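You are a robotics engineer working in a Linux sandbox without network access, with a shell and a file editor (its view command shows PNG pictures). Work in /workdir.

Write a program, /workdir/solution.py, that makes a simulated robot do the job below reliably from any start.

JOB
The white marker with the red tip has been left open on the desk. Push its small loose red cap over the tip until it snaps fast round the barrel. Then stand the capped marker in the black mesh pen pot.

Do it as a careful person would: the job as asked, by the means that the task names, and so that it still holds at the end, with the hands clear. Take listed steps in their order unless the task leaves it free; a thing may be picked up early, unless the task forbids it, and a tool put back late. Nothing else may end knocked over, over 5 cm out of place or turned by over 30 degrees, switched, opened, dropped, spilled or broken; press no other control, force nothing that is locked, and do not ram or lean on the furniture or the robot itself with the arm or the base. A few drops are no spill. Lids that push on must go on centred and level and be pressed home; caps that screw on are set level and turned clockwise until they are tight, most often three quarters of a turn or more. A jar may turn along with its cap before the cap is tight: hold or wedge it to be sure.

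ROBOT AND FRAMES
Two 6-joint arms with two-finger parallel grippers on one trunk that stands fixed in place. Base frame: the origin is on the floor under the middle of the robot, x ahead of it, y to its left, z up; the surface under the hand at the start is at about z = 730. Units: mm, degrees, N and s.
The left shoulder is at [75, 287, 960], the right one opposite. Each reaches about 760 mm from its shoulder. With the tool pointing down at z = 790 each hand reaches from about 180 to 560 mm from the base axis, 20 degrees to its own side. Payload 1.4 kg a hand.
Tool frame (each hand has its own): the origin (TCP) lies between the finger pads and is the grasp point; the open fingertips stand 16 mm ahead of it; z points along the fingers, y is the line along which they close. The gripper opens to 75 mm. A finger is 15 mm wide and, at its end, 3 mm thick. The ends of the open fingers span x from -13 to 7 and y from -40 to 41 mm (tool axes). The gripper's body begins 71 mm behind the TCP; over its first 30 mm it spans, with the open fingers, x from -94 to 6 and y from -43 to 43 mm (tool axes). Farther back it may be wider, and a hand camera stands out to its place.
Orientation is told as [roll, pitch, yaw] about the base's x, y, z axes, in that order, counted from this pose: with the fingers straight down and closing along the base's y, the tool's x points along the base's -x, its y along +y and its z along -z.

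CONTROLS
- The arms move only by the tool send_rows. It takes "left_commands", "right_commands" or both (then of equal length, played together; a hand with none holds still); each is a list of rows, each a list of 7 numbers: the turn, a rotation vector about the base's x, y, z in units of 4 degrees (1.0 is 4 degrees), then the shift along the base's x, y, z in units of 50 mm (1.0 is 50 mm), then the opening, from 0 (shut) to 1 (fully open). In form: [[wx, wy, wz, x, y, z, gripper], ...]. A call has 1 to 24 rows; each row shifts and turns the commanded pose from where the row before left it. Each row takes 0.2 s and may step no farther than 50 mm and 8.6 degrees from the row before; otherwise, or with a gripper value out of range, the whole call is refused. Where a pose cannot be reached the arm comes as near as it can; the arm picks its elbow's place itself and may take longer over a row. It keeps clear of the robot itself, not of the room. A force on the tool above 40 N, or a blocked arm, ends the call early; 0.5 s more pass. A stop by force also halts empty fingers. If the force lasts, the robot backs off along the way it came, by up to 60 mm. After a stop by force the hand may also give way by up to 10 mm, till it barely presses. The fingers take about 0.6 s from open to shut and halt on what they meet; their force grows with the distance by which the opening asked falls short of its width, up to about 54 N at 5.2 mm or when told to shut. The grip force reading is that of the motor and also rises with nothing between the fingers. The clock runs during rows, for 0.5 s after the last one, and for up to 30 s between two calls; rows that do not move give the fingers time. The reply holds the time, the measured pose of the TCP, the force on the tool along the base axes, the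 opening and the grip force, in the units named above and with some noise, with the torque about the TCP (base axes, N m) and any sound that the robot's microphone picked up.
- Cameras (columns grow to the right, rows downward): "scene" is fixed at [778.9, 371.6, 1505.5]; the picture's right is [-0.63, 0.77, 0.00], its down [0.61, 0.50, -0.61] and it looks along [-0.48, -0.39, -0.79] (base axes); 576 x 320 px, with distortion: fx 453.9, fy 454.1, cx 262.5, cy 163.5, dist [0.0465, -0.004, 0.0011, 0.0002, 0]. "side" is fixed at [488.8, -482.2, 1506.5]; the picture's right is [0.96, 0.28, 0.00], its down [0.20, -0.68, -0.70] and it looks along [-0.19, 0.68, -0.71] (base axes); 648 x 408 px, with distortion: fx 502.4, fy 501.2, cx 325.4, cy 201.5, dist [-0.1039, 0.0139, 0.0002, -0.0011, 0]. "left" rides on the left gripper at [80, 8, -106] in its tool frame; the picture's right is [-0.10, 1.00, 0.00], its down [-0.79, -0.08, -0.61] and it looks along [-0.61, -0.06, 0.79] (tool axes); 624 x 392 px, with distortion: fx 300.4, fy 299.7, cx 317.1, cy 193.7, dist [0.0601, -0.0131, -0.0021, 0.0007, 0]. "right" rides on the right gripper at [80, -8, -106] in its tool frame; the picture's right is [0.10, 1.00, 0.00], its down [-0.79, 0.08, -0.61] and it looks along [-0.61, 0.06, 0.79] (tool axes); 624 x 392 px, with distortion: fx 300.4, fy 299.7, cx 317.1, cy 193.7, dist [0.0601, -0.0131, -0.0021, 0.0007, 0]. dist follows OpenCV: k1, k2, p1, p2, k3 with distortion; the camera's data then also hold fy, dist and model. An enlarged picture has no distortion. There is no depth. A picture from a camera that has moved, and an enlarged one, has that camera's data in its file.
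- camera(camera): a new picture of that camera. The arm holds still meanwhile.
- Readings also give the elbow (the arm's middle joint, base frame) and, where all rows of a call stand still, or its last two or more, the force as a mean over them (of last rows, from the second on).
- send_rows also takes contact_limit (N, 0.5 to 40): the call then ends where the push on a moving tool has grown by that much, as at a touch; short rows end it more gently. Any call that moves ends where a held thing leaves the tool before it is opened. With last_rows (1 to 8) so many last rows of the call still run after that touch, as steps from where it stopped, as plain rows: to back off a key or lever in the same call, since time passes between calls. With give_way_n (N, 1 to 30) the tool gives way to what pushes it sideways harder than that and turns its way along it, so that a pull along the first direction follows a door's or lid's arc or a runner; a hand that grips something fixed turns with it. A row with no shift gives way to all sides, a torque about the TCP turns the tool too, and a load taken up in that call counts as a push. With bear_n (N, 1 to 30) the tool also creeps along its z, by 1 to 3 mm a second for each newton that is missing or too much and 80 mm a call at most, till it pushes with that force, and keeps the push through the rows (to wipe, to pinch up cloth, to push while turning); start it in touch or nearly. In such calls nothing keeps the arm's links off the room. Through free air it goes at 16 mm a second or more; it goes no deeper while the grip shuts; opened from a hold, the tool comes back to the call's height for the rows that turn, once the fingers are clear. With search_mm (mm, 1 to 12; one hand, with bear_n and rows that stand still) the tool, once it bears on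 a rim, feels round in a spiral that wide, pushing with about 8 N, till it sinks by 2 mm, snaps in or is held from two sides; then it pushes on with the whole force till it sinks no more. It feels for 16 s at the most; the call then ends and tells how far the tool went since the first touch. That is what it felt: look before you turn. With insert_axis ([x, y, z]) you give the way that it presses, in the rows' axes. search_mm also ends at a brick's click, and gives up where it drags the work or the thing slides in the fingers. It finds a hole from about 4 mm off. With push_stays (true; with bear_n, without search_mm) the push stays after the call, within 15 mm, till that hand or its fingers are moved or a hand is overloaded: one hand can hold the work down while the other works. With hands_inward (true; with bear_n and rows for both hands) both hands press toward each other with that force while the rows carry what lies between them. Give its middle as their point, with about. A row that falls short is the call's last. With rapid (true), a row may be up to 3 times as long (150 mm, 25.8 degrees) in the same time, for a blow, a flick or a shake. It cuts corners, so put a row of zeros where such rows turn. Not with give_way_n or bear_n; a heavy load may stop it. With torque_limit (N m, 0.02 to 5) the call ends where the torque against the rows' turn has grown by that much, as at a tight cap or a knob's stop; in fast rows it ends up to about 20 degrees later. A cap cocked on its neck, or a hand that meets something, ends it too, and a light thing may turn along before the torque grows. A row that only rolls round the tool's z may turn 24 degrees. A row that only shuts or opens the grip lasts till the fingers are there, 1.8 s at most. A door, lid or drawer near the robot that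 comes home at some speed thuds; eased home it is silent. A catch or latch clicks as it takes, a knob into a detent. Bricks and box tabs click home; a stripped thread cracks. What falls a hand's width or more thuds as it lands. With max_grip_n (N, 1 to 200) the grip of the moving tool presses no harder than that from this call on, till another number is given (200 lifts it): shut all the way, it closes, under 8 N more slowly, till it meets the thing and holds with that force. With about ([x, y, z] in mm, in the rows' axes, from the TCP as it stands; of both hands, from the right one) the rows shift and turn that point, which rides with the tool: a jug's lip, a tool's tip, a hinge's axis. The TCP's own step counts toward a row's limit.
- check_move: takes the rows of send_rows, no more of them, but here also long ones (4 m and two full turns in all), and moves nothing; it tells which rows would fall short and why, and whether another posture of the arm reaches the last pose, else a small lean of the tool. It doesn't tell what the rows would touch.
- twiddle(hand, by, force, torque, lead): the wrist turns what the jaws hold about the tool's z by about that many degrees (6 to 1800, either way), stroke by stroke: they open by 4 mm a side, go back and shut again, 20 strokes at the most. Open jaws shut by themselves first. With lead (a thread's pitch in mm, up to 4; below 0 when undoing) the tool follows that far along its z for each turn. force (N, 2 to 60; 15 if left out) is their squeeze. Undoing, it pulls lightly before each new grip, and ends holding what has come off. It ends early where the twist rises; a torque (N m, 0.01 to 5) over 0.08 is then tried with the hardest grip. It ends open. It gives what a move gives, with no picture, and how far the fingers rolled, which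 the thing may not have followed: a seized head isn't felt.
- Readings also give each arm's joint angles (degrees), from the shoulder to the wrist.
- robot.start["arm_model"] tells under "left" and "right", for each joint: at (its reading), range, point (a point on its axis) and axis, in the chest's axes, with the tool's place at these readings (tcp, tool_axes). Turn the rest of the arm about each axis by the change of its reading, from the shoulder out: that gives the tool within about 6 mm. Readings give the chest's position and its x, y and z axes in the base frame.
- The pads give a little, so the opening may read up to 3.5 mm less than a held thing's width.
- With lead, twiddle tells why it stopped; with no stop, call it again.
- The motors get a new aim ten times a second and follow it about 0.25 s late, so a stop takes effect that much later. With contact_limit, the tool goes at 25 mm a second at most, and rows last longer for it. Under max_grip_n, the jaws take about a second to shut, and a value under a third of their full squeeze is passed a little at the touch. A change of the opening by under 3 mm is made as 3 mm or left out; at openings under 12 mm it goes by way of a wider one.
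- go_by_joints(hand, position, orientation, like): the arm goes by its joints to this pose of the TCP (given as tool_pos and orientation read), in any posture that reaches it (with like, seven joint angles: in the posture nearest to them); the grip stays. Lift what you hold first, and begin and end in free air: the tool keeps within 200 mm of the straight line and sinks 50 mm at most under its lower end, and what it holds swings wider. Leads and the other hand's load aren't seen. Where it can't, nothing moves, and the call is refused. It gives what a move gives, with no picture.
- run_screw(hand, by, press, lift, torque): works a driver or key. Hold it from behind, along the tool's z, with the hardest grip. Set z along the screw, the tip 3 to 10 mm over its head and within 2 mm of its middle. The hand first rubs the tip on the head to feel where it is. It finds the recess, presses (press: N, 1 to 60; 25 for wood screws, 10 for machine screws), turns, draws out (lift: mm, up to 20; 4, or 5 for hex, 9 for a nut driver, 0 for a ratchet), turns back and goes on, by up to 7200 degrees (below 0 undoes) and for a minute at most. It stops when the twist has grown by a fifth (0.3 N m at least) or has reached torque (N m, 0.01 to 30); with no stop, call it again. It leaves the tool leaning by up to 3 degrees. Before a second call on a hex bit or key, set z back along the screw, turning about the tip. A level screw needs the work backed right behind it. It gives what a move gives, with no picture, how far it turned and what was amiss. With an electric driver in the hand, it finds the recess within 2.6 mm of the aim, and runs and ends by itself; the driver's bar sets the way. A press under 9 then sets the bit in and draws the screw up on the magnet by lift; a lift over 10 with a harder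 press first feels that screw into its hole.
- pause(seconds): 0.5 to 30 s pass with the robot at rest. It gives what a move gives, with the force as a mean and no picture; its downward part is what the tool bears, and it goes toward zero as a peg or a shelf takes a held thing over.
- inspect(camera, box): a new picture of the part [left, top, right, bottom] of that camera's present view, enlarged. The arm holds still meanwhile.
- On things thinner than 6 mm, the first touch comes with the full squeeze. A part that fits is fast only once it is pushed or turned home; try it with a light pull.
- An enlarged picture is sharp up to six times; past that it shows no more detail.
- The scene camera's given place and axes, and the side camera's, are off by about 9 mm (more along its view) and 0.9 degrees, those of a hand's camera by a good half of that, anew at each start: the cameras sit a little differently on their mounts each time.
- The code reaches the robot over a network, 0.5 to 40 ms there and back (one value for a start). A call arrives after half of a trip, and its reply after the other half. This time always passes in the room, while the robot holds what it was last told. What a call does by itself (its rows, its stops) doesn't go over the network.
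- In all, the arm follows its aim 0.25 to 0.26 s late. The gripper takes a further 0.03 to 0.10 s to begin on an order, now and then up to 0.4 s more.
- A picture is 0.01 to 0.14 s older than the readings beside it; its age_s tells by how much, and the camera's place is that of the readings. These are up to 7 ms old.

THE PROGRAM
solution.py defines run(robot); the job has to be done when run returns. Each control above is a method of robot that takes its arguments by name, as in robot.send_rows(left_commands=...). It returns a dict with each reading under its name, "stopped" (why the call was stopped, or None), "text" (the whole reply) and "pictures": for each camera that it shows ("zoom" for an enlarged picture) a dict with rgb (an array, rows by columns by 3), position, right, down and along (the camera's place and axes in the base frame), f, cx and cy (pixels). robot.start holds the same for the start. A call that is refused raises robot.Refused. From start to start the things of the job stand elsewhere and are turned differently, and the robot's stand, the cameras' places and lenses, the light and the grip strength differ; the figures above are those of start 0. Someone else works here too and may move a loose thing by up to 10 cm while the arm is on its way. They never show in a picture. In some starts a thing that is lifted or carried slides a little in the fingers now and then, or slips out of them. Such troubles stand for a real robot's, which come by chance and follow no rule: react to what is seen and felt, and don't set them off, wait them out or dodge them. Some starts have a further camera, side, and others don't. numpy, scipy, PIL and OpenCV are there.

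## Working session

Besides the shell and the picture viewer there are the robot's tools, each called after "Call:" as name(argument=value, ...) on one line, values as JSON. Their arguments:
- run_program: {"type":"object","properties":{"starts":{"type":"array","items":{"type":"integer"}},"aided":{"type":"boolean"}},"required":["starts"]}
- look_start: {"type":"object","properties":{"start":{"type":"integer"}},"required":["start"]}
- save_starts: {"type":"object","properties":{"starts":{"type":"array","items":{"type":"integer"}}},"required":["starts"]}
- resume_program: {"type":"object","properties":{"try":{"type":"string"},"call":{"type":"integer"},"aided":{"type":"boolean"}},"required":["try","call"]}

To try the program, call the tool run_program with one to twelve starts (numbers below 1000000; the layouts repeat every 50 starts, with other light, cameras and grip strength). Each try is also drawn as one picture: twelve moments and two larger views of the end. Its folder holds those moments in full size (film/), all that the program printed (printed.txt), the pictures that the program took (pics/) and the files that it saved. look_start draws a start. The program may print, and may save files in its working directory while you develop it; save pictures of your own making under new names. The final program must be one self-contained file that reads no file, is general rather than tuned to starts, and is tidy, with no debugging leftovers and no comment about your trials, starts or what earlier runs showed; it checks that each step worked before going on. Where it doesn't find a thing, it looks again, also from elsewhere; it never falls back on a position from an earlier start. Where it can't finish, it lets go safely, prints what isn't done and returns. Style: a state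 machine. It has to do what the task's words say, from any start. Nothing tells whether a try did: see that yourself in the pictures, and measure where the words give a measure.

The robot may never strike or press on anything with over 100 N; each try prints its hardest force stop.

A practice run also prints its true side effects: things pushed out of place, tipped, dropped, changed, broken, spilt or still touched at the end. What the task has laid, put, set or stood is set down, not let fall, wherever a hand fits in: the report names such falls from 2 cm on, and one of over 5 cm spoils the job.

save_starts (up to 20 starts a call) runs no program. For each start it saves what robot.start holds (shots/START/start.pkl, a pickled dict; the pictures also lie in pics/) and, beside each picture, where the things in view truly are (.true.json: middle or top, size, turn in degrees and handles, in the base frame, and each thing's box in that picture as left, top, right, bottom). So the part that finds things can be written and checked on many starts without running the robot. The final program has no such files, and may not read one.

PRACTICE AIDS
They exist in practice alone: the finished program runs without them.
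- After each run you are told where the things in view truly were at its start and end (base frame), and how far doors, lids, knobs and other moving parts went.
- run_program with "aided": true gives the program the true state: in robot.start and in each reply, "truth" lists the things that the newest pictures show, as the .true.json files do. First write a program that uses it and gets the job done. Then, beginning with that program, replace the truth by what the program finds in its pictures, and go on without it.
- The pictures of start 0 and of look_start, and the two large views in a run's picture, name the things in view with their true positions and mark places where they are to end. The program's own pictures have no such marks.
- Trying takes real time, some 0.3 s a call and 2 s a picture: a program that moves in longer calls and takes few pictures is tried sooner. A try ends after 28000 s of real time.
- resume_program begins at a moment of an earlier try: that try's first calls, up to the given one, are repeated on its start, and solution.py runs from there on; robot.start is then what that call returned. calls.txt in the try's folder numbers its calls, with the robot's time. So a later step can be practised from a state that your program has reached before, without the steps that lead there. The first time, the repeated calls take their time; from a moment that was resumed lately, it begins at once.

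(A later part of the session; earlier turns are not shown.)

```bash
cd /workdir && sed -n 1,420p solution.py
```

```text
"""Cap the open marker and stand it in the mesh pen pot.

The right hand takes the cap and the left hand the marker.  Both hand cameras
guide the cap onto the tip.  The left hand then lays the capped marker down,
takes it again by the cap and, watched by the right hand's camera, stands it in
the pot.  The arms' readings are only roughly true, so every fine move is made
from a fresh picture, relative to the fingers or to the other part.

Units are mm, degrees and N.  A pose is a 4 x 4 matrix in the base frame.
"""
import contextlib
import copy
import itertools
import math
from dataclasses import dataclass

import cv2
import numpy as np
from scipy.ndimage import map_coordinates
from scipy.spatial.transform import Rotation

X_AXIS, Y_AXIS, UP = np.eye(3)
DESK = 730.0                      # height of the desk top
CLEAR = DESK + 116.0              # hands and loads cross the desk above this
WORK_AREA = ((150.0, 900.0), (-500.0, 560.0))


# ---------------------------------------------------------------- geometry

def unit(v):
    return np.asarray(v, float) / np.linalg.norm(v)


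def turn(vector):
    """The rotation matrix of a rotation vector in degrees."""
    return cv2.Rodrigues(np.radians(np.asarray(vector, float)))[0]


def turn_of(matrix):
    return Rotation.from_matrix(matrix).as_rotvec(degrees=True)


def angle_about(axis, a, b):
    """The turn about the axis that brings a over b."""
    return math.degrees(math.atan2(np.linalg.det([axis, a, b]), a @ b - (a @ axis) * (b @ axis)))


def angle_between(a, b):
    return math.degrees(math.acos(np.clip(unit(a) @ unit(b), -1, 1)))


def across(v, axis):
    """The part of v that is square to the axis."""
    return v - axis * (v @ axis)


def heading(azimuth, elevation=0.0):
    a, e = math.radians(azimuth), math.radians(elevation)
    return np.array([math.cos(a) * math.cos(e), math.sin(a) * math.cos(e), math.sin(e)])


def frame(z, y):
    """Axes with the given z, and with y as near as possible to the given one."""
    z = unit(z)
    y = unit(across(np.asarray(y, float), z))
    return np.column_stack([np.cross(y, z), y, z])


def pose(position, axes):
    result = np.eye(4)
    result[:3, :3], result[:3, 3] = axes, position
    return result


def place(by, points):
    return np.asarray(points, float) @ by[:3, :3].T + by[:3, 3]


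def inverse(t):
    return pose(-t[:3, :3].T @ t[:3, 3], t[:3, :3].T)


def shifted(t, shift):
    return pose(t[:3, 3] + shift, t[:3, :3])


def swing(pivot, rotation, shift=0.0):
    """The motion that turns about a pivot and then shifts."""
    return pose(pivot - rotation @ pivot + shift, rotation)


def between(a, b, share):
    """The pose a share of the way from a to b."""
    return swing(a[:3, 3], turn(turn_of(b[:3, :3] @ a[:3, :3].T) * share), (b - a)[:3, 3] * share) @ a


def distance(a, b):
    return float(np.linalg.norm(a[:3, 3] - b[:3, 3]))


def twist(a, b):
    return float(np.linalg.norm(turn_of(a[:3, :3] @ b[:3, :3].T)))


def paced(way, pace):
    """Poses along a way (a function of the share gone), at most pace mm apart, easing in and out."""
    marks = [way(share) for share in np.linspace(0, 1, 9)]
    effort = 8 * max(max(distance(a, b) / pace, twist(a, b) / 7.0) for a, b in zip(marks, marks[1:]))
    count = math.ceil(1.5 * max(effort, 0.1))
    return [way(t * t * (3 - 2 * t)) for t in np.arange(1, count + 1) / count]


def straight(a, b, pace):
    return paced(lambda share: between(a, b, share), pace)


# ------------------------------------------------------------------ shapes

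RED, WHITE, BLACK = "red", "white", "black"


def rings(*profile):
    """Points on a solid of revolution about z, from (z, radius) pairs."""
    a = np.linspace(0, 2 * np.pi, 48, endpoint=False)
    return np.vstack([np.column_stack([r * np.cos(a), r * np.sin(a), z + 0 * a]) for z, r in profile])


@dataclass(frozen=True, eq=False)
class Shape:
    """A thing as convex parts (points, colour), and the middle of its striking colour."""
    name: str
    parts: tuple
    middle: tuple

    def points(self, colour=None):
        return np.vstack([p for p, c in self.parts if colour in (None, c)])

    @property
    def ends(self):
        """Where it begins and ends along its axis."""
        along = self.points()[:, 2]
        return along.min(), along.max()


# The marker's origin is its shoulder and the cap's is its mouth, with z towards
# the tip and the closed end, so the two frames coincide when the cap is home.
RADIUS, BARREL_LENGTH, TIP_LENGTH, CAP_LENGTH = 9.05, 94.3, 32.7, 40.0
BARREL = (rings((0, RADIUS), (-BARREL_LENGTH, RADIUS)), WHITE)
NECK = (rings((0, 6.15), (14, 6.15), (22.8, 2.9)), RED)
NIB = (rings((22.8, 2.1), (28, 2.1), (TIP_LENGTH, 0.9)), RED)
SLEEVE = (rings((0, 9.1), (CAP_LENGTH - 0.3, 9.1), (CAP_LENGTH, 8.8)), RED)
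CLIP = (np.array(list(itertools.product((8, 12.1), (-2, 2), (9, 37.8)))), RED)
MARKER = Shape("marker", (NECK, NIB, BARREL), (0, 0, 12))
CAP = Shape("cap", (SLEEVE, CLIP), (0, 0, 20))
CAPPED = Shape("capped marker", (SLEEVE, CLIP, BARREL), (0, 0, 20))

# The pot's origin is the middle of its foot; of its mesh wall only the two solid bands have an outline.
POT_RADIUS, POT_HEIGHT, POT_FLOOR = 40.5, 97.0, 4.0
FOOT = (rings((1, POT_RADIUS), (9, POT_RADIUS)), BLACK)
RIM = (rings((POT_HEIGHT - 4.5, POT_RADIUS), (POT_HEIGHT, POT_RADIUS)), BLACK)
POT = Shape("pen pot", (FOOT, RIM), (0, 0, POT_HEIGHT / 2))

# A finger's outline as its hand's camera sees it: tool x, distance out from the pad, tool z.
FINGER = np.array([[7.5, 24.1, -54.2], [6.3, 7.65, -11.7], [5.7, 3.1, 16.6],
                   [4.8, 0.5, 16.6], [-7.7, 0.1, 14.1], [-41.3, 1.55, -26.4]])

PAD = np.array([-1.0, 0.0, 7.0])  # where the pads meet a round thing, in the tool frame

# Balls (tool x, y, z, radius) that cover a hand behind its fingertips, camera included.
HAND_BALLS = np.array([[-8, 0, -18, 20], [-22, 0, -48, 34], [-18, 26, -85, 27], [-18, -26, -85, 27],
                       [-70, 26, -85, 27], [-70, -26, -85, 27], [-44, 0, -125, 38], [-44, 0, -175, 48],
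                       [20, 0, -130, 14], [50, 0, -125, 14], [88, 0, -116, 26]], float)
LINK_RADIUS = 45.0

# The beam that carries the arms, and how far from it the robot keeps the centre of each of those balls.
BEAM_FRONT, BEAM_TOP = 160.0, 877.0
BEAM_BERTHS = np.array([41, 48, 47, 47, 38, 38, 33, 19, 18, 18, 18], float)


def hand_balls(tool):
    return np.column_stack([place(tool, HAND_BALLS[:, :3]), HAND_BALLS[:, 3]])


def finger_outline(gap, side):
    return np.column_stack([FINGER[:, 0], side * (gap / 2 + FINGER[:, 1]), FINGER[:, 2]])


@dataclass
class Body:
    """A shape at a pose, with how far (mm, degrees) that pose may be off."""
    shape: Shape
    pose: np.ndarray
    slack: tuple = (15.0, 4.0)
    fit: float = 0.0              # share of its coloured outline that lay on edges
    barrel_fit: float = 0.0       # the same for the white barrel

    @property
    def merit(self):
        return self.fit + 0.35 * self.barrel_fit

    @property
    def axis(self):
        return self.pose[:3, 2]

    @property
    def middle(self):
        return place(self.pose, self.shape.middle)

    @property
    def centre(self):
        return self.at(np.mean(self.shape.ends))

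    @property
    def standing(self):
        return abs(self.axis[2]) > 0.7

    @property
    def balls(self):
        """Balls (x, y, z, radius) along a marker or a cap."""
        return np.array([[*self.at(z), RADIUS] for z in np.linspace(*self.shape.ends, 7)])

    def at(self, z):
        return place(self.pose, (0, 0, z))

    def moved(self, motion, slack=None):
        return Body(self.shape, motion @ self.pose, slack or self.slack)

    def shifted(self, shift, slack=None):
        return self.moved(pose(shift, np.eye(3)), slack)

    def rolled(self, angle):
        return self.moved(swing(self.middle, turn(self.axis * angle)))


# ------------------------------------------------------------------ vision

def camera_pose(picture):
    axes = np.column_stack([picture["right"], picture["down"], picture["along"]])
    return pose(picture["position"], Rotation.from_matrix(axes).as_matrix())


def sample(image, pixels):
    return map_coordinates(image, [pixels[..., 1], pixels[..., 0]], order=1, mode="nearest")


def depth_inside(polygon, pixels):
    """How many pixels inside a convex polygon each point lies."""
    edge = np.roll(polygon, -1, 0) - polygon
    normal = np.column_stack([edge[:, 1], -edge[:, 0]])
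    normal /= np.linalg.norm(normal, axis=1)[:, None] + 1e-12
    return -(pixels @ normal.T - (polygon * normal).sum(1)).max(1)


class View:
    """A picture, freed of distortion and colour cast, with the pose of its camera."""

    def __init__(self, picture, camera):
        self.picture, self.camera = picture, camera
        self.f = float(picture["f"])
        self.centre = np.array([picture["cx"], picture["cy"]], float)
        self.fingers = []         # outlines of fingers in the picture
        rgb = np.ascontiguousarray(picture["rgb"][..., :3])
        self.height, self.width = rgb.shape[:2]
        if "dist" in picture:
            plain = np.array([[self.f, 0, self.centre[0]], [0, self.f, self.centre[1]], [0, 0, 1]])
            lens = plain.copy()
            lens[1, 1] = picture.get("fy", self.f)
            maps = cv2.initUndistortRectifyMap(lens, np.asarray(picture["dist"], float), None, plain,
                                               (self.width, self.height), cv2.CV_32FC1)
            rgb = cv2.remap(rgb, *maps, cv2.INTER_CUBIC, borderMode=cv2.BORDER_REPLICATE)
        rgb = cv2.GaussianBlur(rgb.astype(np.float32), (0, 0), 0.7)
        pixels = rgb[::4, ::4].reshape(-1, 3)
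        white = np.median(pixels[pixels.sum(1) >= np.median(pixels.sum(1))], 0) + 1
        self.rgb = rgb * (white.mean() / white)
        self.redness = np.log((self.rgb[..., 0] + 8) / (self.rgb[..., 1:].max(2) + 8))
        self.light = np.log(self.rgb.max(2) + 20)

    def seen_from(self, camera):
        """The same picture with another camera pose."""
        view = copy.copy(self)
        view.camera, view.fingers = camera, list(self.fingers)
        return view

    @property
    def eye(self):
        return self.camera[:3, 3]

    def depth(self, points):
        return (points - self.eye) @ self.camera[:3, 2]

    def pixels(self, points):
        local = (points - self.eye) @ self.camera[:3, :3]
        return local[..., :2] / np.maximum(local[..., 2:], 1.0) * self.f + self.centre

    def ray(self, pixel):
        return unit(self.camera[:3, :3] @ np.append((pixel - self.centre) / self.f, 1.0))

    def shows(self, pixels, border=3):
        u, v = pixels[..., 0], pixels[..., 1]
        return (u > border) & (u < self.width - 1 - border) & (v > border) & (v < self.height - 1 - border)

    def hull(self, points):
        """The points that make up the outline of a convex part, and their pixels."""
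        pixels = self.pixels(points)
        order = cv2.convexHull(pixels.astype(np.float32), returnPoints=False)[:, 0]
        return points[order], pixels[order]

    def mask_fingers(self, tool, gap):
        """Leave out what the fingers of a hand may cover."""
        for side in (-1, 1):
            root = [[7, side * gap / 2, -60], [-70, side * gap / 2, -60]]
            self.fingers.append(self.hull(place(tool, np.vstack([finger_outline(gap, side), root])))[1])

    def hidden(self, pixels, margin=3):
        """Which pixels are off the picture or on fingers."""
        hidden = ~self.shows(pixels)
        for polygon in self.fingers:
            hidden |= depth_inside(polygon, pixels) > -margin
        return hidden

    def motion_terms(self, points, pixels, normals, pivot):
        """How edge points move along their normals per mm of shift and degree of turn."""
        planes = np.column_stack([normals, -((pixels - self.centre) / self.f * normals).sum(1)])
        shift = planes @ self.camera[:3, :3].T * (self.f / self.depth(points))[:, None]
        return np.column_stack([shift, np.radians(np.cross(points - pivot, shift))])


def outline(view, body, others=()):
    """Visible points of a body's outline: places, pixels, outward normals and kinds.

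    A kind is 1 where red ends outwards, -1 where it begins, 2 where black ends, else 0.
    """
    hulls = [view.hull(place(body.pose, points)) + (colour,) for points, colour in body.shape.parts]
    barrel_in_front = (view.eye - body.pose[:3, 3]) @ body.axis < 0
    covers = [view.hull(place(o.pose, p))[1] for o in others for p, c in o.shape.parts if c == RED]
    found = []
    for corners, polygon, colour in hulls:
        edge = np.roll(polygon, -1, 0) - polygon
        length = np.linalg.norm(edge, axis=1) + 1e-9
        run = np.append(0, np.cumsum(length))
        step = max(run[-1] / 400, 6.0 if colour == WHITE else 3.0)
        along = np.arange(step / 2, run[-1], step)
        k = np.searchsorted(run, along) - 1
        after = (k + 1) % len(polygon)
        share = (along - run[k]) / length[k]
        depth = view.depth(corners)
        true_share = share * depth[k] / (share * depth[k] + (1 - share) * depth[after])
        points = corners[k] + (corners[after] - corners[k]) * true_share[:, None]
        pixels = polygon[k] + edge[k] * share[:, None]
        normals = np.column_stack([edge[k, 1], -edge[k, 0]]) / length[k, None]
        kinds = np.full(len(k), {RED: 1, WHITE: 0, BLACK: 2}[colour])
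        keep = ~view.hidden(pixels)
        for _, other, other_colour in hulls:
            if other is polygon or colour == BLACK or (colour, other_colour, barrel_in_front) == (RED, WHITE, False):
                continue
            inside = depth_inside(other, pixels) > -0.5
            if (colour, other_colour, barrel_in_front) == (WHITE, RED, True):
                kinds[inside] = -1
            else:
                keep &= ~inside
        for cover in covers:
            keep &= depth_inside(cover, pixels) < -3
        found.append((points[keep], pixels[keep], normals[keep], kinds[keep]))
    return [np.concatenate(column) for column in zip(*found)]


def find_edges(view, pixels, normals, kinds, reach):
    """Offset along each normal, and strength, of the best edge of the wanted kind."""
    steps = np.arange(-reach - 1.5, reach + 1.6, 0.5)
    probe = pixels[:, None] + normals[:, None] * steps[None, :, None]
    redness = np.clip(sample(view.redness, probe), 0, 0.55)
    rgb = np.stack([sample(view.rgb[..., c], probe) for c in range(3)], -1)
    light = sample(view.light, probe)
    change = np.linalg.norm(rgb[:, 4:-2] - rgb[:, 2:-4], axis=2) / (rgb.mean(2)[:, 3:-3] + 40)
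    kinds, steps = kinds[:, None], steps[3:-3]
    fall = np.where(kinds == 2, 0.5 * (light[:, 6:] - light[:, :-6]), (redness[:, :-6] - redness[:, 6:]) * kinds)
    score = np.where(kinds == 0, 0.5 * np.minimum(change, 0.3) + 0.02 * change,
                     np.sqrt(np.maximum(fall, 0) * change))
    best = np.argmax(score * (1 - 0.3 * (steps / reach) ** 2), 1)
    rows = np.arange(len(best))
    weight = np.maximum(change - 0.6 * change[rows, best][:, None], 0)
    weight *= np.abs(steps - steps[best][:, None]) <= 1.5
    return weight @ steps / (weight.sum(1) + 1e-9), score[rows, best]


def robust_step(terms, offsets, weights, slack, pull, reach):
    """Least-squares motion onto the edges, with outliers damped and a pull towards the prior."""
    prior = np.diag(4.0 / slack ** 2)
    step = np.zeros(len(slack))
    for sweep in range(6):
        scale = max(0.4, reach / (2 + sweep))
        weighted = terms.T * (weights / (1 + ((offsets - terms @ step) / scale) ** 2))
        step = np.linalg.solve(weighted @ terms + prior, weighted @ offsets + prior @ pull)
    return step


def track(views, bodies, reaches=(20, 14, 10, 8, 6, 4, 3, 2, 2)):
    """Move the bodies onto their edges in the views; any view but the first may move as well."""
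    pivot = bodies[0].middle
    slack = np.repeat(np.ravel([b.slack for b in bodies] + [(8.0, 3.0)] * (len(views) - 1)), 3)
    total = np.zeros(len(slack))
    for reach in reaches:
        columns = []
        for (v, view), (b, body) in itertools.product(enumerate(views), enumerate(bodies)):
            points, pixels, normals, kinds = outline(view, body, [o for o in bodies if o is not body])
            offsets, strength = find_edges(view, pixels, normals, kinds, reach)
            terms = np.zeros((len(points), len(slack)))
            terms[:, 6 * b:6 * b + 6] = view.motion_terms(points, pixels, normals, body.middle)
            if v:
                first = 6 * (len(bodies) + v - 1)
                terms[:, first:first + 6] = -view.motion_terms(points, pixels, normals, pivot)
            columns.append((terms, offsets, strength, kinds, np.full(len(points), v), np.full(len(points), b)))
        terms, offsets, strength, kinds, in_view, of_body = (np.concatenate(c) for c in zip(*columns))
        weights = np.clip((strength - 0.015) / 0.04, 0, 1) * np.where(kinds == 0, 0.4 * (reach <= 4), 1)
        step = robust_step(terms, offsets, weights, slack, -total, reach)
        total += step
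        for body, part in zip(bodies, step.reshape(-1, 6)):
            body.pose = swing(body.middle, turn(part[3:]), part[:3]) @ body.pose
        for view, part in zip(views[1:], step.reshape(-1, 6)[len(bodies):]):
            view.camera = swing(pivot, turn(part[3:]), part[:3]) @ view.camera
```

```bash
cd /workdir && sed -n 420,860p solution.py
```

```text
            view.camera = swing(pivot, turn(part[3:]), part[:3]) @ view.camera
    on_edge = (np.abs(offsets - terms @ step) < 1.0) & (strength > np.where(kinds == 0, 0.025, 0.04))

    def share(chosen):
        return on_edge[chosen].sum() / max(chosen.sum(), 24)

    for b, body in enumerate(bodies):
        body.fit = min(share((of_body == b) & (in_view == v) & (kinds != 0)) for v in range(len(views)))
        body.barrel_fit = share((of_body == b) & (kinds == 0))


def slide(view, body, reach):
    """Swing a body about the camera, by up to reach mm, onto the best red patch; gives the match."""
    size = view.f / max(view.depth(body.middle), 50.0)
    scale = min(1.0, 1.6 / size)
    polygons = [view.hull(place(body.pose, p))[1] * scale for p, c in body.shape.parts if c == RED]
    low, high = np.floor(np.vstack(polygons).min(0)) - 5, np.ceil(np.vstack(polygons).max(0)) + 5
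    room = int(reach * size * scale) + 1
    if (high - low).max() > 400:
        return -1.0
    inside = np.zeros((high - low).astype(int)[::-1], np.uint8)
    for polygon in polygons:
        cv2.fillConvexPoly(inside, np.rint((polygon - low) * 16).astype(np.int32), 1, shift=4)
    around = cv2.dilate(inside, np.ones((7, 7))) - inside
    kernel = (inside / inside.sum() - around / around.sum()).astype(np.float32)
    red = cv2.GaussianBlur(np.clip(view.redness / 0.4, 0, 1), (0, 0), 0.4 / scale)
    window = cv2.warpAffine(red, np.array([[scale, 0, room - low[0]], [0, scale, room - low[1]]]),
                            (kernel.shape[1] + 2 * room, kernel.shape[0] + 2 * room))
    match = cv2.matchTemplate(window, kernel, cv2.TM_CCORR)
    match -= 0.05 * (np.hypot(*(np.indices(match.shape) - room)) / room) ** 2
    _, score, _, best = cv2.minMaxLoc(match)
    pixel = view.pixels(body.middle)
    rotation = np.cross(view.ray(pixel), view.ray(pixel + (np.array(best) - room) / scale))
    body.pose = swing(view.eye, turn(np.degrees(rotation))) @ body.pose
    return score


def with_best_clip(view, body):
    """The cap turned about its axis so that the clip suits the picture best, and no farther than that."""
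    def score(candidate):
        _, pixels, normals, kinds = outline(view, candidate)
        offsets, strength = find_edges(view, pixels, normals, kinds, 3)
        good = (strength > 0.04) & (np.abs(offsets) < 1.5)
        return (np.where(good, 0.3, -1.0) * (kinds != 0)).sum()

    turned = {a: body.rolled(a) for a in range(-180, 180, 10)}
    return turned[max(turned, key=lambda a: score(turned[a]) - abs(a) / 60)]


def settle_on(view, body):
    """Fit a roughly placed body to one view; a cap's clip may be on any side of it."""
    if body.shape is MARKER:
        track([view], [body])
        return body
    turned = {a: body.rolled(a) for a in range(-180, 180, 45)}
    for candidate in turned.values():
        track([view], [candidate], (12, 10, 8, 6, 4, 3, 2))
    body = with_best_clip(view, turned[max(turned, key=lambda a: turned[a].fit - abs(a) / 4000)])
    track([view], [body], (6, 4, 3, 2, 2))
    return body


def settle_pot(view, pot):
    """Fit a roughly placed pot to one view, from several distances, and at last from upright again."""
    candidates = []
    for errors in ((0, -25, 25, -50, 50), (-15, -30, 15)):
        rim = pot.at(POT_HEIGHT)
        for error in errors:
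            foot = rim + unit(rim - view.eye) * error - UP * POT_HEIGHT
            candidates.append(Body(POT, pose(foot, np.eye(3)), pot.slack))
            track([view], candidates[-1:], (45, 35, 25, 18, 12, 8, 6))
            track([view], candidates[-1:], (12, 8, 6, 4, 3, 2, 2))
        pot = max(candidates, key=lambda candidate: candidate.fit)
    righted = pot.moved(swing(pot.middle, turn(np.degrees(np.cross(pot.axis, UP)))))
    track([view], [righted], (12, 8, 6, 4, 3, 2, 2))
    return max(pot, righted, key=lambda candidate: candidate.fit)


def settle_held(view, held, tool):
    """Fit a held body to its hand's view; it may have slid, or swivelled about the pads."""
    still = held.shifted(0.0)
    track([view], [still], (6, 4, 3, 2, 2))
    if still.fit > 0.85:
        return still
    fitted = {angle: held.moved(swing(place(tool, PAD), turn(tool[:3, 1] * angle)), (5.0, 6.0))
              for angle in range(-84, 85, 12)}
    for body in fitted.values():
        slide(view, body, 14)
        track([view], [body], (12, 10, 8, 6, 4, 3, 2, 2))
    moved = settle_on(view, fitted[max(fitted, key=lambda angle: fitted[angle].merit - abs(angle) / 400)])
    return moved if moved.fit > still.fit + 0.12 else still


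def barrel_match(view, marker):
    """How well a view shows a plain strip between two edges where a marker's barrel would be."""
    side = unit(np.cross(marker.axis, marker.centre - view.eye))
    lanes = np.outer([-RADIUS - 1.5, -RADIUS + 1.5, RADIUS - 1.5, RADIUS + 1.5], side)
    pixels = view.pixels(np.linspace(marker.at(-82), marker.at(-12), 24)[:, None] + lanes)
    colour = np.log(np.stack([sample(view.rgb[..., c], pixels) for c in range(3)], -1) + 20)
    inner, outer = colour[:, 1:3], colour[:, ::3]
    edged = np.clip(np.linalg.norm(outer - inner, axis=2) / 0.2, 0, 1)
    plain = np.clip(1.3 - np.linalg.norm(inner - np.median(inner, 0), axis=2) / 0.3, 0, 1)
    return math.sqrt((edged * plain * (sample(view.redness, pixels[:, 1:3]) < 0.25)).mean(0).prod())


def barrel_offset(view, marker):
    """How far to the side a view shows the end of an upright marker, as (match, direction, distance)."""
    ray, end = unit(marker.centre - view.eye), marker.at(-BARREL_LENGTH)
    side = unit(np.cross(UP, ray))
    found = [(barrel_match(view, marker.moved(swing(end, turn(ray * tilt), side * shift))), side, shift)
             for shift in range(-36, 37) for tilt in np.arange(-9, 10, 1.5)]
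    return max(found, key=lambda entry: entry[0] - abs(entry[2]) / 250)


def has_stayed(view, body):
    """Whether a view shows a body just where the same camera showed it before."""
    seen = body.shifted(0.0, (4.0, 1.5))
    track([view], [seen], (8, 6, 4, 3, 2, 2))
    return seen.fit > 0.7 * body.fit and np.linalg.norm(seen.middle - body.middle) < 8


def red_spots(view):
    """Places on the desk where the view shows a red patch about as big as the cap or the tip."""
    count, labels, stats, centres = cv2.connectedComponentsWithStats((view.redness > 0.25).astype(np.uint8))
    spots = []
    for k in range(1, count):
        ray = view.ray(centres[k])
        if stats[k, 4] < 8 or ray[2] > -0.3 or view.redness[labels == k].max() < 0.45:
            continue
        spot = view.eye + ray * (DESK + 14 - view.eye[2]) / ray[2]
        size = view.depth(spot) / view.f
        within = all(low < c < high for c, (low, high) in zip(spot, WORK_AREA))
        if within and 50 < stats[k, 4] * size ** 2 < 2000 and stats[k, 2:4].max() * size < 85:
            spots.append(spot)
    return spots


def pot_spots(view, level):
    """Places at a level where the view shows a thin dark ring over a dark disc, as (match, foot)."""
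    cell = 2.5
    grid = np.stack(np.meshgrid(*(np.arange(*span, cell) for span in WORK_AREA), indexing="ij"), -1)

    def layer(height):
        points = np.dstack([grid, np.full(grid.shape[:2], level + height)]).reshape(-1, 3)
        pixels = view.pixels(points)
        light = np.where(view.hidden(pixels, 0), np.nan, sample(view.light, pixels))
        return np.pad(light.reshape(grid.shape[:2]), 24, constant_values=np.nan)

    def ring(light, radius, azimuth):
        i, j = np.rint(heading(azimuth)[:2] * radius / cell).astype(int) + 24
        return light[i:i + grid.shape[0], j:j + grid.shape[1]]

    rim, foot = layer(POT_HEIGHT - 2), layer(3)
    match = np.zeros(grid.shape[:2])
    for a in range(0, 360, 10):
        line = np.minimum(ring(rim, 37.5, a), ring(rim, 40, a))
        thin = np.minimum(ring(rim, 47, a), ring(rim, 30, a)) - line
        match += np.nan_to_num(np.clip(thin / 0.15, -0.3, 1), nan=0.1) / 54
        solid = ring(foot, 52, a) - np.maximum(ring(foot, 28, a), ring(foot, 10, a))
        match += np.nan_to_num(np.clip(solid / 0.3, -1, 1), nan=0.3) / 108
    peaks = np.argwhere((match == cv2.dilate(match, np.ones((31, 31)))) & (match > 0.35))
    return [(match[i, j], np.append(grid[i, j], level)) for i, j in peaks]


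def resting_ways(shape, spot):
    """The ways in which a shape can lie or stand on the desk at a spot, each with the height of its middle."""
    ways = [(frame(heading(a), UP), RADIUS) for a in range(0, 180 if shape is CAP else 360, 12)]
    ways += [(turn(UP * a), shape.middle[2] - shape.ends[0]) for a in range(0, 360, 90)]
    return [(Body(shape, pose(spot - axes @ shape.middle, axes), (15.0, 3.0)), DESK + height)
            for axes, height in ways]


def guesses(view, shape, spot, reach):
    """Resting poses of a shape near a spot, as (match, body), the best first."""
    found = []
    for body, height in resting_ways(shape, spot):
        ray = body.middle - view.eye
        body.pose = shifted(body.pose, ray * (height - body.middle[2]) / ray[2])
        found.append((slide(view, body, reach), body))
    return sorted(found, key=lambda entry: -entry[0])


def right_way_round(view, cap):
    """The cap, turned end for end unless the end that faces the camera looks the part: a mouth is dark within."""
    ray = unit(view.eye - cap.middle)
    closed, wide = ray @ cap.axis > 0, unit(np.cross(ray, cap.axis))
    spokes = np.array([turn(cap.axis * (a + half)) @ wide for a in range(-30, 31, 15) for half in (0, 180)])
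    red = np.log(view.rgb[..., 0] + 10)
    wall, within = (sample(red, view.pixels(cap.at(CAP_LENGTH * closed) + spokes * r)) for r in (8.0, 5.0))
    hollow = np.median(wall - within) > 0.2
    return cap.moved(swing(cap.middle, turn(cap.pose[:3, 0] * 180))) if hollow == closed else cap


def recognise(view, shape, spot, reach=20.0):
    """The shape resting near the spot in an enlarged view, or None."""
    ranked = [body for match, body in guesses(view, shape, spot, reach) if match > 0.3]
    tried = []
    for body in ranked:
        if len(tried) < 4 and all(angle_between(body.axis, other.axis) > 20 for other in tried):
            tried.append(body)
    fitted = [(guess.shifted(0.0), settle_on(view, guess)) for guess in tried]
    fitted = [body for guess, body in fitted
              if abs(angle_between(body.axis, UP) - angle_between(guess.axis, UP)) < 12
              and abs(view.depth(body.middle) / view.depth(guess.middle) - 1) < 0.18]
    best = max(fitted, key=lambda body: body.merit, default=None)
    if best is None or best.merit < (0.78 if shape is CAP else 0.92):
        return None
    return right_way_round(view, best) if shape is CAP else best


def camera_in_hand(view, gap):
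    """The pose of a hand's camera in its tool frame, found from the open fingers, and the fit.

    The view's own camera pose is the nominal one, in the tool frame.
    """
    points, tangents = [], []
    for side in (-1, 1):
        corners = finger_outline(gap, side)
        for a, b, count in zip(corners, corners[1:], (14, 10, 4, 4, 14)):
            points.append(a + (b - a) * np.linspace(0.15, 0.85, count)[:, None])
            tangents.append(np.tile(unit(b - a) * side, (count, 1)))
    points = np.vstack(points)
    along = view.pixels(points + 0.1 * np.vstack(tangents)) - view.pixels(points)
    normals = np.column_stack([-along[:, 1], along[:, 0]]) / np.linalg.norm(along, axis=1)[:, None]

    down, right = np.gradient(cv2.GaussianBlur(view.light, (0, 0), 1.5))
    shifts = np.array(list(itertools.product(range(-13, 14), range(-13, 14), range(-24, 25, 2))), float)
    shifts = shifts @ view.camera[:3, :3].T
    pixels = np.rint(view.pixels(points + shifts[:, None])).astype(int)
    u, v = pixels[..., 0].clip(0, view.width - 1), pixels[..., 1].clip(0, view.height - 1)
    rise = right[v, u] * normals[:, 0] + down[v, u] * normals[:, 1]
    match = np.sqrt(np.clip(np.maximum(rise, -0.3 * rise), 0, 0.15)).mean(1)
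    view.camera = shifted(view.camera, -shifts[match.argmax()])

    slack, total = np.array([30.0] * 3 + [1.5] * 3), np.zeros(6)
    for reach in (4, 3, 2, 2):
        pixels = view.pixels(points)
        offsets, strength = find_edges(view, pixels, normals, np.full(len(points), 2), reach)
        terms = -view.motion_terms(points, pixels, normals, view.eye)
        step = robust_step(terms, offsets, np.clip(strength / 0.05, 0, 1), slack, -total, reach)
        total += step
        view.camera = swing(view.eye, turn(step[3:]), step[:3]) @ view.camera
    return view.camera, float(np.mean((np.abs(offsets - terms @ step) < 0.7) & (strength > 0.02)))


# -------------------------------------------------------------------- arms

class Setback(Exception):
    """A step did not work; the job goes on from what is then seen and held."""


class Blocked(Setback):
    """A hand did not get to where it was sent."""


class Missing(Setback):
    """A thing cannot be found or reached."""


class Arm:
    """One arm: its kinematics, its latest readings and what it holds."""
    JOINTS = [0, 1, 3, 4, 5, 6]   # the readings have an idle third entry
    STIFFNESS = np.array([78.0, 78.0, 75.0, 9.5, 10.5, 10.0])  # N m per radian

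    def __init__(self, name, start):
        self.name = name
        model = start["arm_model"][name]
        chest = pose(start["chest position"], np.transpose(start["chest axes"]))
        self.rest = np.array(model["at"], float)[self.JOINTS]
        self.limits = np.array(model["range"], float)[self.JOINTS]
        self.limits[2, 0] = 34.0  # a straighter elbow is hard to steer
        self.points = place(chest, np.array(model["point"])[self.JOINTS])
        self.axes = np.array([unit(chest[:3, :3] @ model["axis"][j]) for j in self.JOINTS])
        self.rest_pose = chest @ pose(model["tcp"], Rotation.from_matrix(np.transpose(model["tool_axes"])).as_matrix())
        roll_point, roll_axis = self.points[5], self.axes[5]
        self.wrist = roll_point + roll_axis * ((self.points[4] - roll_point) @ roll_axis)
        self.outward = unit(self.points[4] - self.wrist)
        self.side = math.copysign(1, self.points[0][1])
        self.read(start)
        self.opening = min(1.0, self.gap / 75)
        self.nominal_camera = inverse(self.pose) @ camera_pose(start["pictures"][name])
        self.camera = self.nominal_camera
        self.calibrated = False
        self.load = None          # the held body, in the tool frame
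        self.taken = None         # the same, as it was first taken
        self.source = None        # the tool's pose at that time
        self.ready = False        # whether the job can go on from this grip
        self.missed = []          # tool poses that it fell short of

    def read(self, reply):
        upright = Rotation.from_euler("xyz", reply[self.name + "_orientation"], degrees=True).as_matrix()
        self.pose = pose(reply[self.name + "_tool_pos"], upright @ np.diag([-1.0, 1.0, -1.0]))
        self.joints = np.array(reply[self.name + "_joint angles"], float)[self.JOINTS]
        self.gap = reply[self.name + "_finger_gap"]
        self.force = np.array(reply.get(self.name + "_mean force", reply[self.name + "_wrist_force"]), float)

    def held(self, slack=(2.0, 1.5)):
        """The held body in the base frame."""
        return self.load.moved(self.pose, slack)

    def has_slid(self):
        """Whether the held body has moved far in the fingers since it was taken."""
        pad_now, pad_then = (place(inverse(body.pose), PAD) for body in (self.load, self.taken))
        return angle_between(self.load.axis, self.taken.axis) > 15 or abs(pad_now[2] - pad_then[2]) > 7 \
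            or np.hypot(*pad_now[:2]) > 8

    def motion(self, joints):
        """How the link behind the first so many joints has moved from the rest posture."""
        motion = np.eye(4)
        for point, axis, angle, rest in zip(self.points, self.axes, joints, self.rest):
            motion = motion @ swing(point, turn(axis * (angle - rest)))
        return motion

    def forward(self, joints):
        return self.motion(joints) @ self.rest_pose

    def solve(self, goal, straightest=0.0):
        """The joint angles for a tool pose, limits aside; a pose too far off is come as near as the elbow may."""
        base, shoulder, elbow, bend = self.points[:4]
        pitch_axis, yaw_axis, roll_axis = self.axes[1], self.axes[4], self.axes[5]
        motion = goal @ inverse(self.rest_pose)
        first = angle_about(self.axes[0], self.wrist - base, place(motion, self.wrist) - base)
        motion = swing(base, turn(-first * self.axes[0])) @ motion
        pointing = motion[:3, :3] @ roll_axis
        pitch = angle_about(pitch_axis, roll_axis, pointing)
        pitched = turn(pitch * pitch_axis)
        yaw = angle_about(yaw_axis, roll_axis, pitched.T @ pointing)
        rolled = (pitched @ turn(yaw * yaw_axis)).T @ motion[:3, :3]
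        roll = angle_about(roll_axis, yaw_axis, rolled @ yaw_axis)
        span = place(motion, self.wrist) - pitched @ (self.wrist - bend) - shoulder
        upper, lower = elbow - shoulder, bend - elbow
        cosine = (span @ span - upper @ upper - lower @ lower) / (2 * np.linalg.norm(upper) * np.linalg.norm(lower))
        bent = angle_about(pitch_axis, upper, lower)
        third = math.copysign(math.degrees(math.acos(np.clip(cosine, -1, 1))), bent) - bent
        third = max(third, straightest - self.rest[2])
        second = angle_about(pitch_axis, upper + turn(third * pitch_axis) @ lower, span)
        joints = self.rest + [first, second, third, pitch - second - third, yaw, roll]
        middle = self.limits.mean(1)
        return (joints - middle + 180) % 360 - 180 + middle

    def ease(self, goal):
        """Degrees left to the nearest joint limit; negative out of reach."""
        joints = self.solve(goal)
        return float(min((joints - self.limits[:, 0]).min(), (self.limits[:, 1] - joints).min()))

    def posture(self, tool):
        """The joint angles that come nearest to a tool pose and keep off the limits."""
        low, high = (self.limits + (4, -4)).T
        return np.clip(self.solve(tool, low[2]), low, high)

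    def within_limits(self, tool):
        """The tool turned, and if need be drawn in, as far as it takes to keep the joints off their limits."""
        for _ in range(3):
            tool = pose(tool[:3, 3], self.forward(self.posture(tool))[:3, :3])
        return self.forward(self.posture(tool))

    def pressing(self, tool, point, force):
        """The command under which the soft joints keep the tool where it is, with a force at a point."""
        joints = self.solve(tool)
        torques = []
        for k in range(6):
            link = self.motion(joints[:k])
            torques.append(link[:3, :3] @ self.axes[k] @ np.cross(point - place(link, self.points[k]), force) / 1000)
        return self.forward(joints + np.degrees(torques / self.STIFFNESS))

    def bearing(self, point):
        """The azimuth of a point from the arm's base."""
        return angle_about(UP, X_AXIS, point - self.points[0])

    def reaching(self, point, tilt=0.0):
        """The tool at a point with a plain wrist, its fingers leaning outwards by tilt."""
        bearing = self.bearing(point)
        return pose(point, frame(heading(bearing, tilt - 90), heading(bearing + 90)))

    def lifted(self, tool, level=CLEAR):
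        """The tool, straight up as far as it takes to be above the things on the desk."""
        return self.within_limits(shifted(tool, UP * max(0.0, level - self.lowest(tool))))

    def route(self, goal):
        """Poses that lead, the joints' way, over the things on the desk to a place above the goal."""
        first, last = (self.posture(self.lifted(tool)) for tool in (self.pose, goal))

        def way(share):
            joints = first + (last - first) * share
            for _ in range(2):
                tool = self.forward(joints)
                reach = np.linalg.norm((tool[:3, 3] - self.points[0])[:2])
                joints[1] -= math.degrees(max(0.0, CLEAR - self.lowest(tool)) / reach)
            return self.forward(joints)

        return paced(way, 28.0)

    def link_balls(self, tool):
        """Balls (x, y, z, radius) that cover the forearm and the wrist's motor at a tool pose."""
        joints, (elbow, bend) = self.solve(tool), self.points[2:4]
        forearm = place(self.motion(joints[:3]), np.linspace(elbow, bend, 6))
        motor = place(self.motion(joints[:4]), [self.wrist + self.outward * d for d in (35, 70)])
        return np.column_stack([np.vstack([forearm, motor]), np.full(8, LINK_RADIUS)])

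    def balls(self, tool):
        return np.vstack([hand_balls(tool), self.link_balls(tool)])

    def lowest(self, tool):
        """The height of the lowest point of the hand and its load at a tool pose."""
        heights = [DESK + room_to_desk(hand_balls(tool)), place(tool, (0, 0, 17))[2]]
        if self.load:
            heights.append(place(tool @ self.load.pose, self.load.shape.points())[:, 2].min())
        return min(heights)


def room_between(a, b):
    """The free distance between the balls of two arms, fingertips aside."""
    free = np.linalg.norm(a[:, None, :3] - b[:, :3], axis=2) - a[:, 3:] - b[:, 3]
    free[0, 0] = np.inf
    return float(free.min())


def room_to_pot(balls, pot):
    """The free distance between some balls and the pot."""
    beside = np.linalg.norm(balls[:, :2] - pot[:2], axis=1) - POT_RADIUS
    above = balls[:, 2] - DESK - POT_HEIGHT
    return float((np.hypot(beside.clip(0), above.clip(0)) - balls[:, 3]).min())


def room_to_desk(balls):
    """The free height under some balls."""
    return float((balls[:, 2] - balls[:, 3]).min() - DESK)


def room_to_beam(hand):
    """The free distance between the balls of a hand and the beam that carries the arms."""
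    return float((np.hypot((hand[:, 0] - BEAM_FRONT).clip(0), (hand[:, 2] - BEAM_TOP).clip(0)) - BEAM_BERTHS).min())


class Rig:
    """Moves and pictures of the robot."""

    def __init__(self, robot):
        self.robot = robot
        self.left, self.right = Arm("left", robot.start), Arm("right", robot.start)
        self.arms = {"left": self.left, "right": self.right}
```

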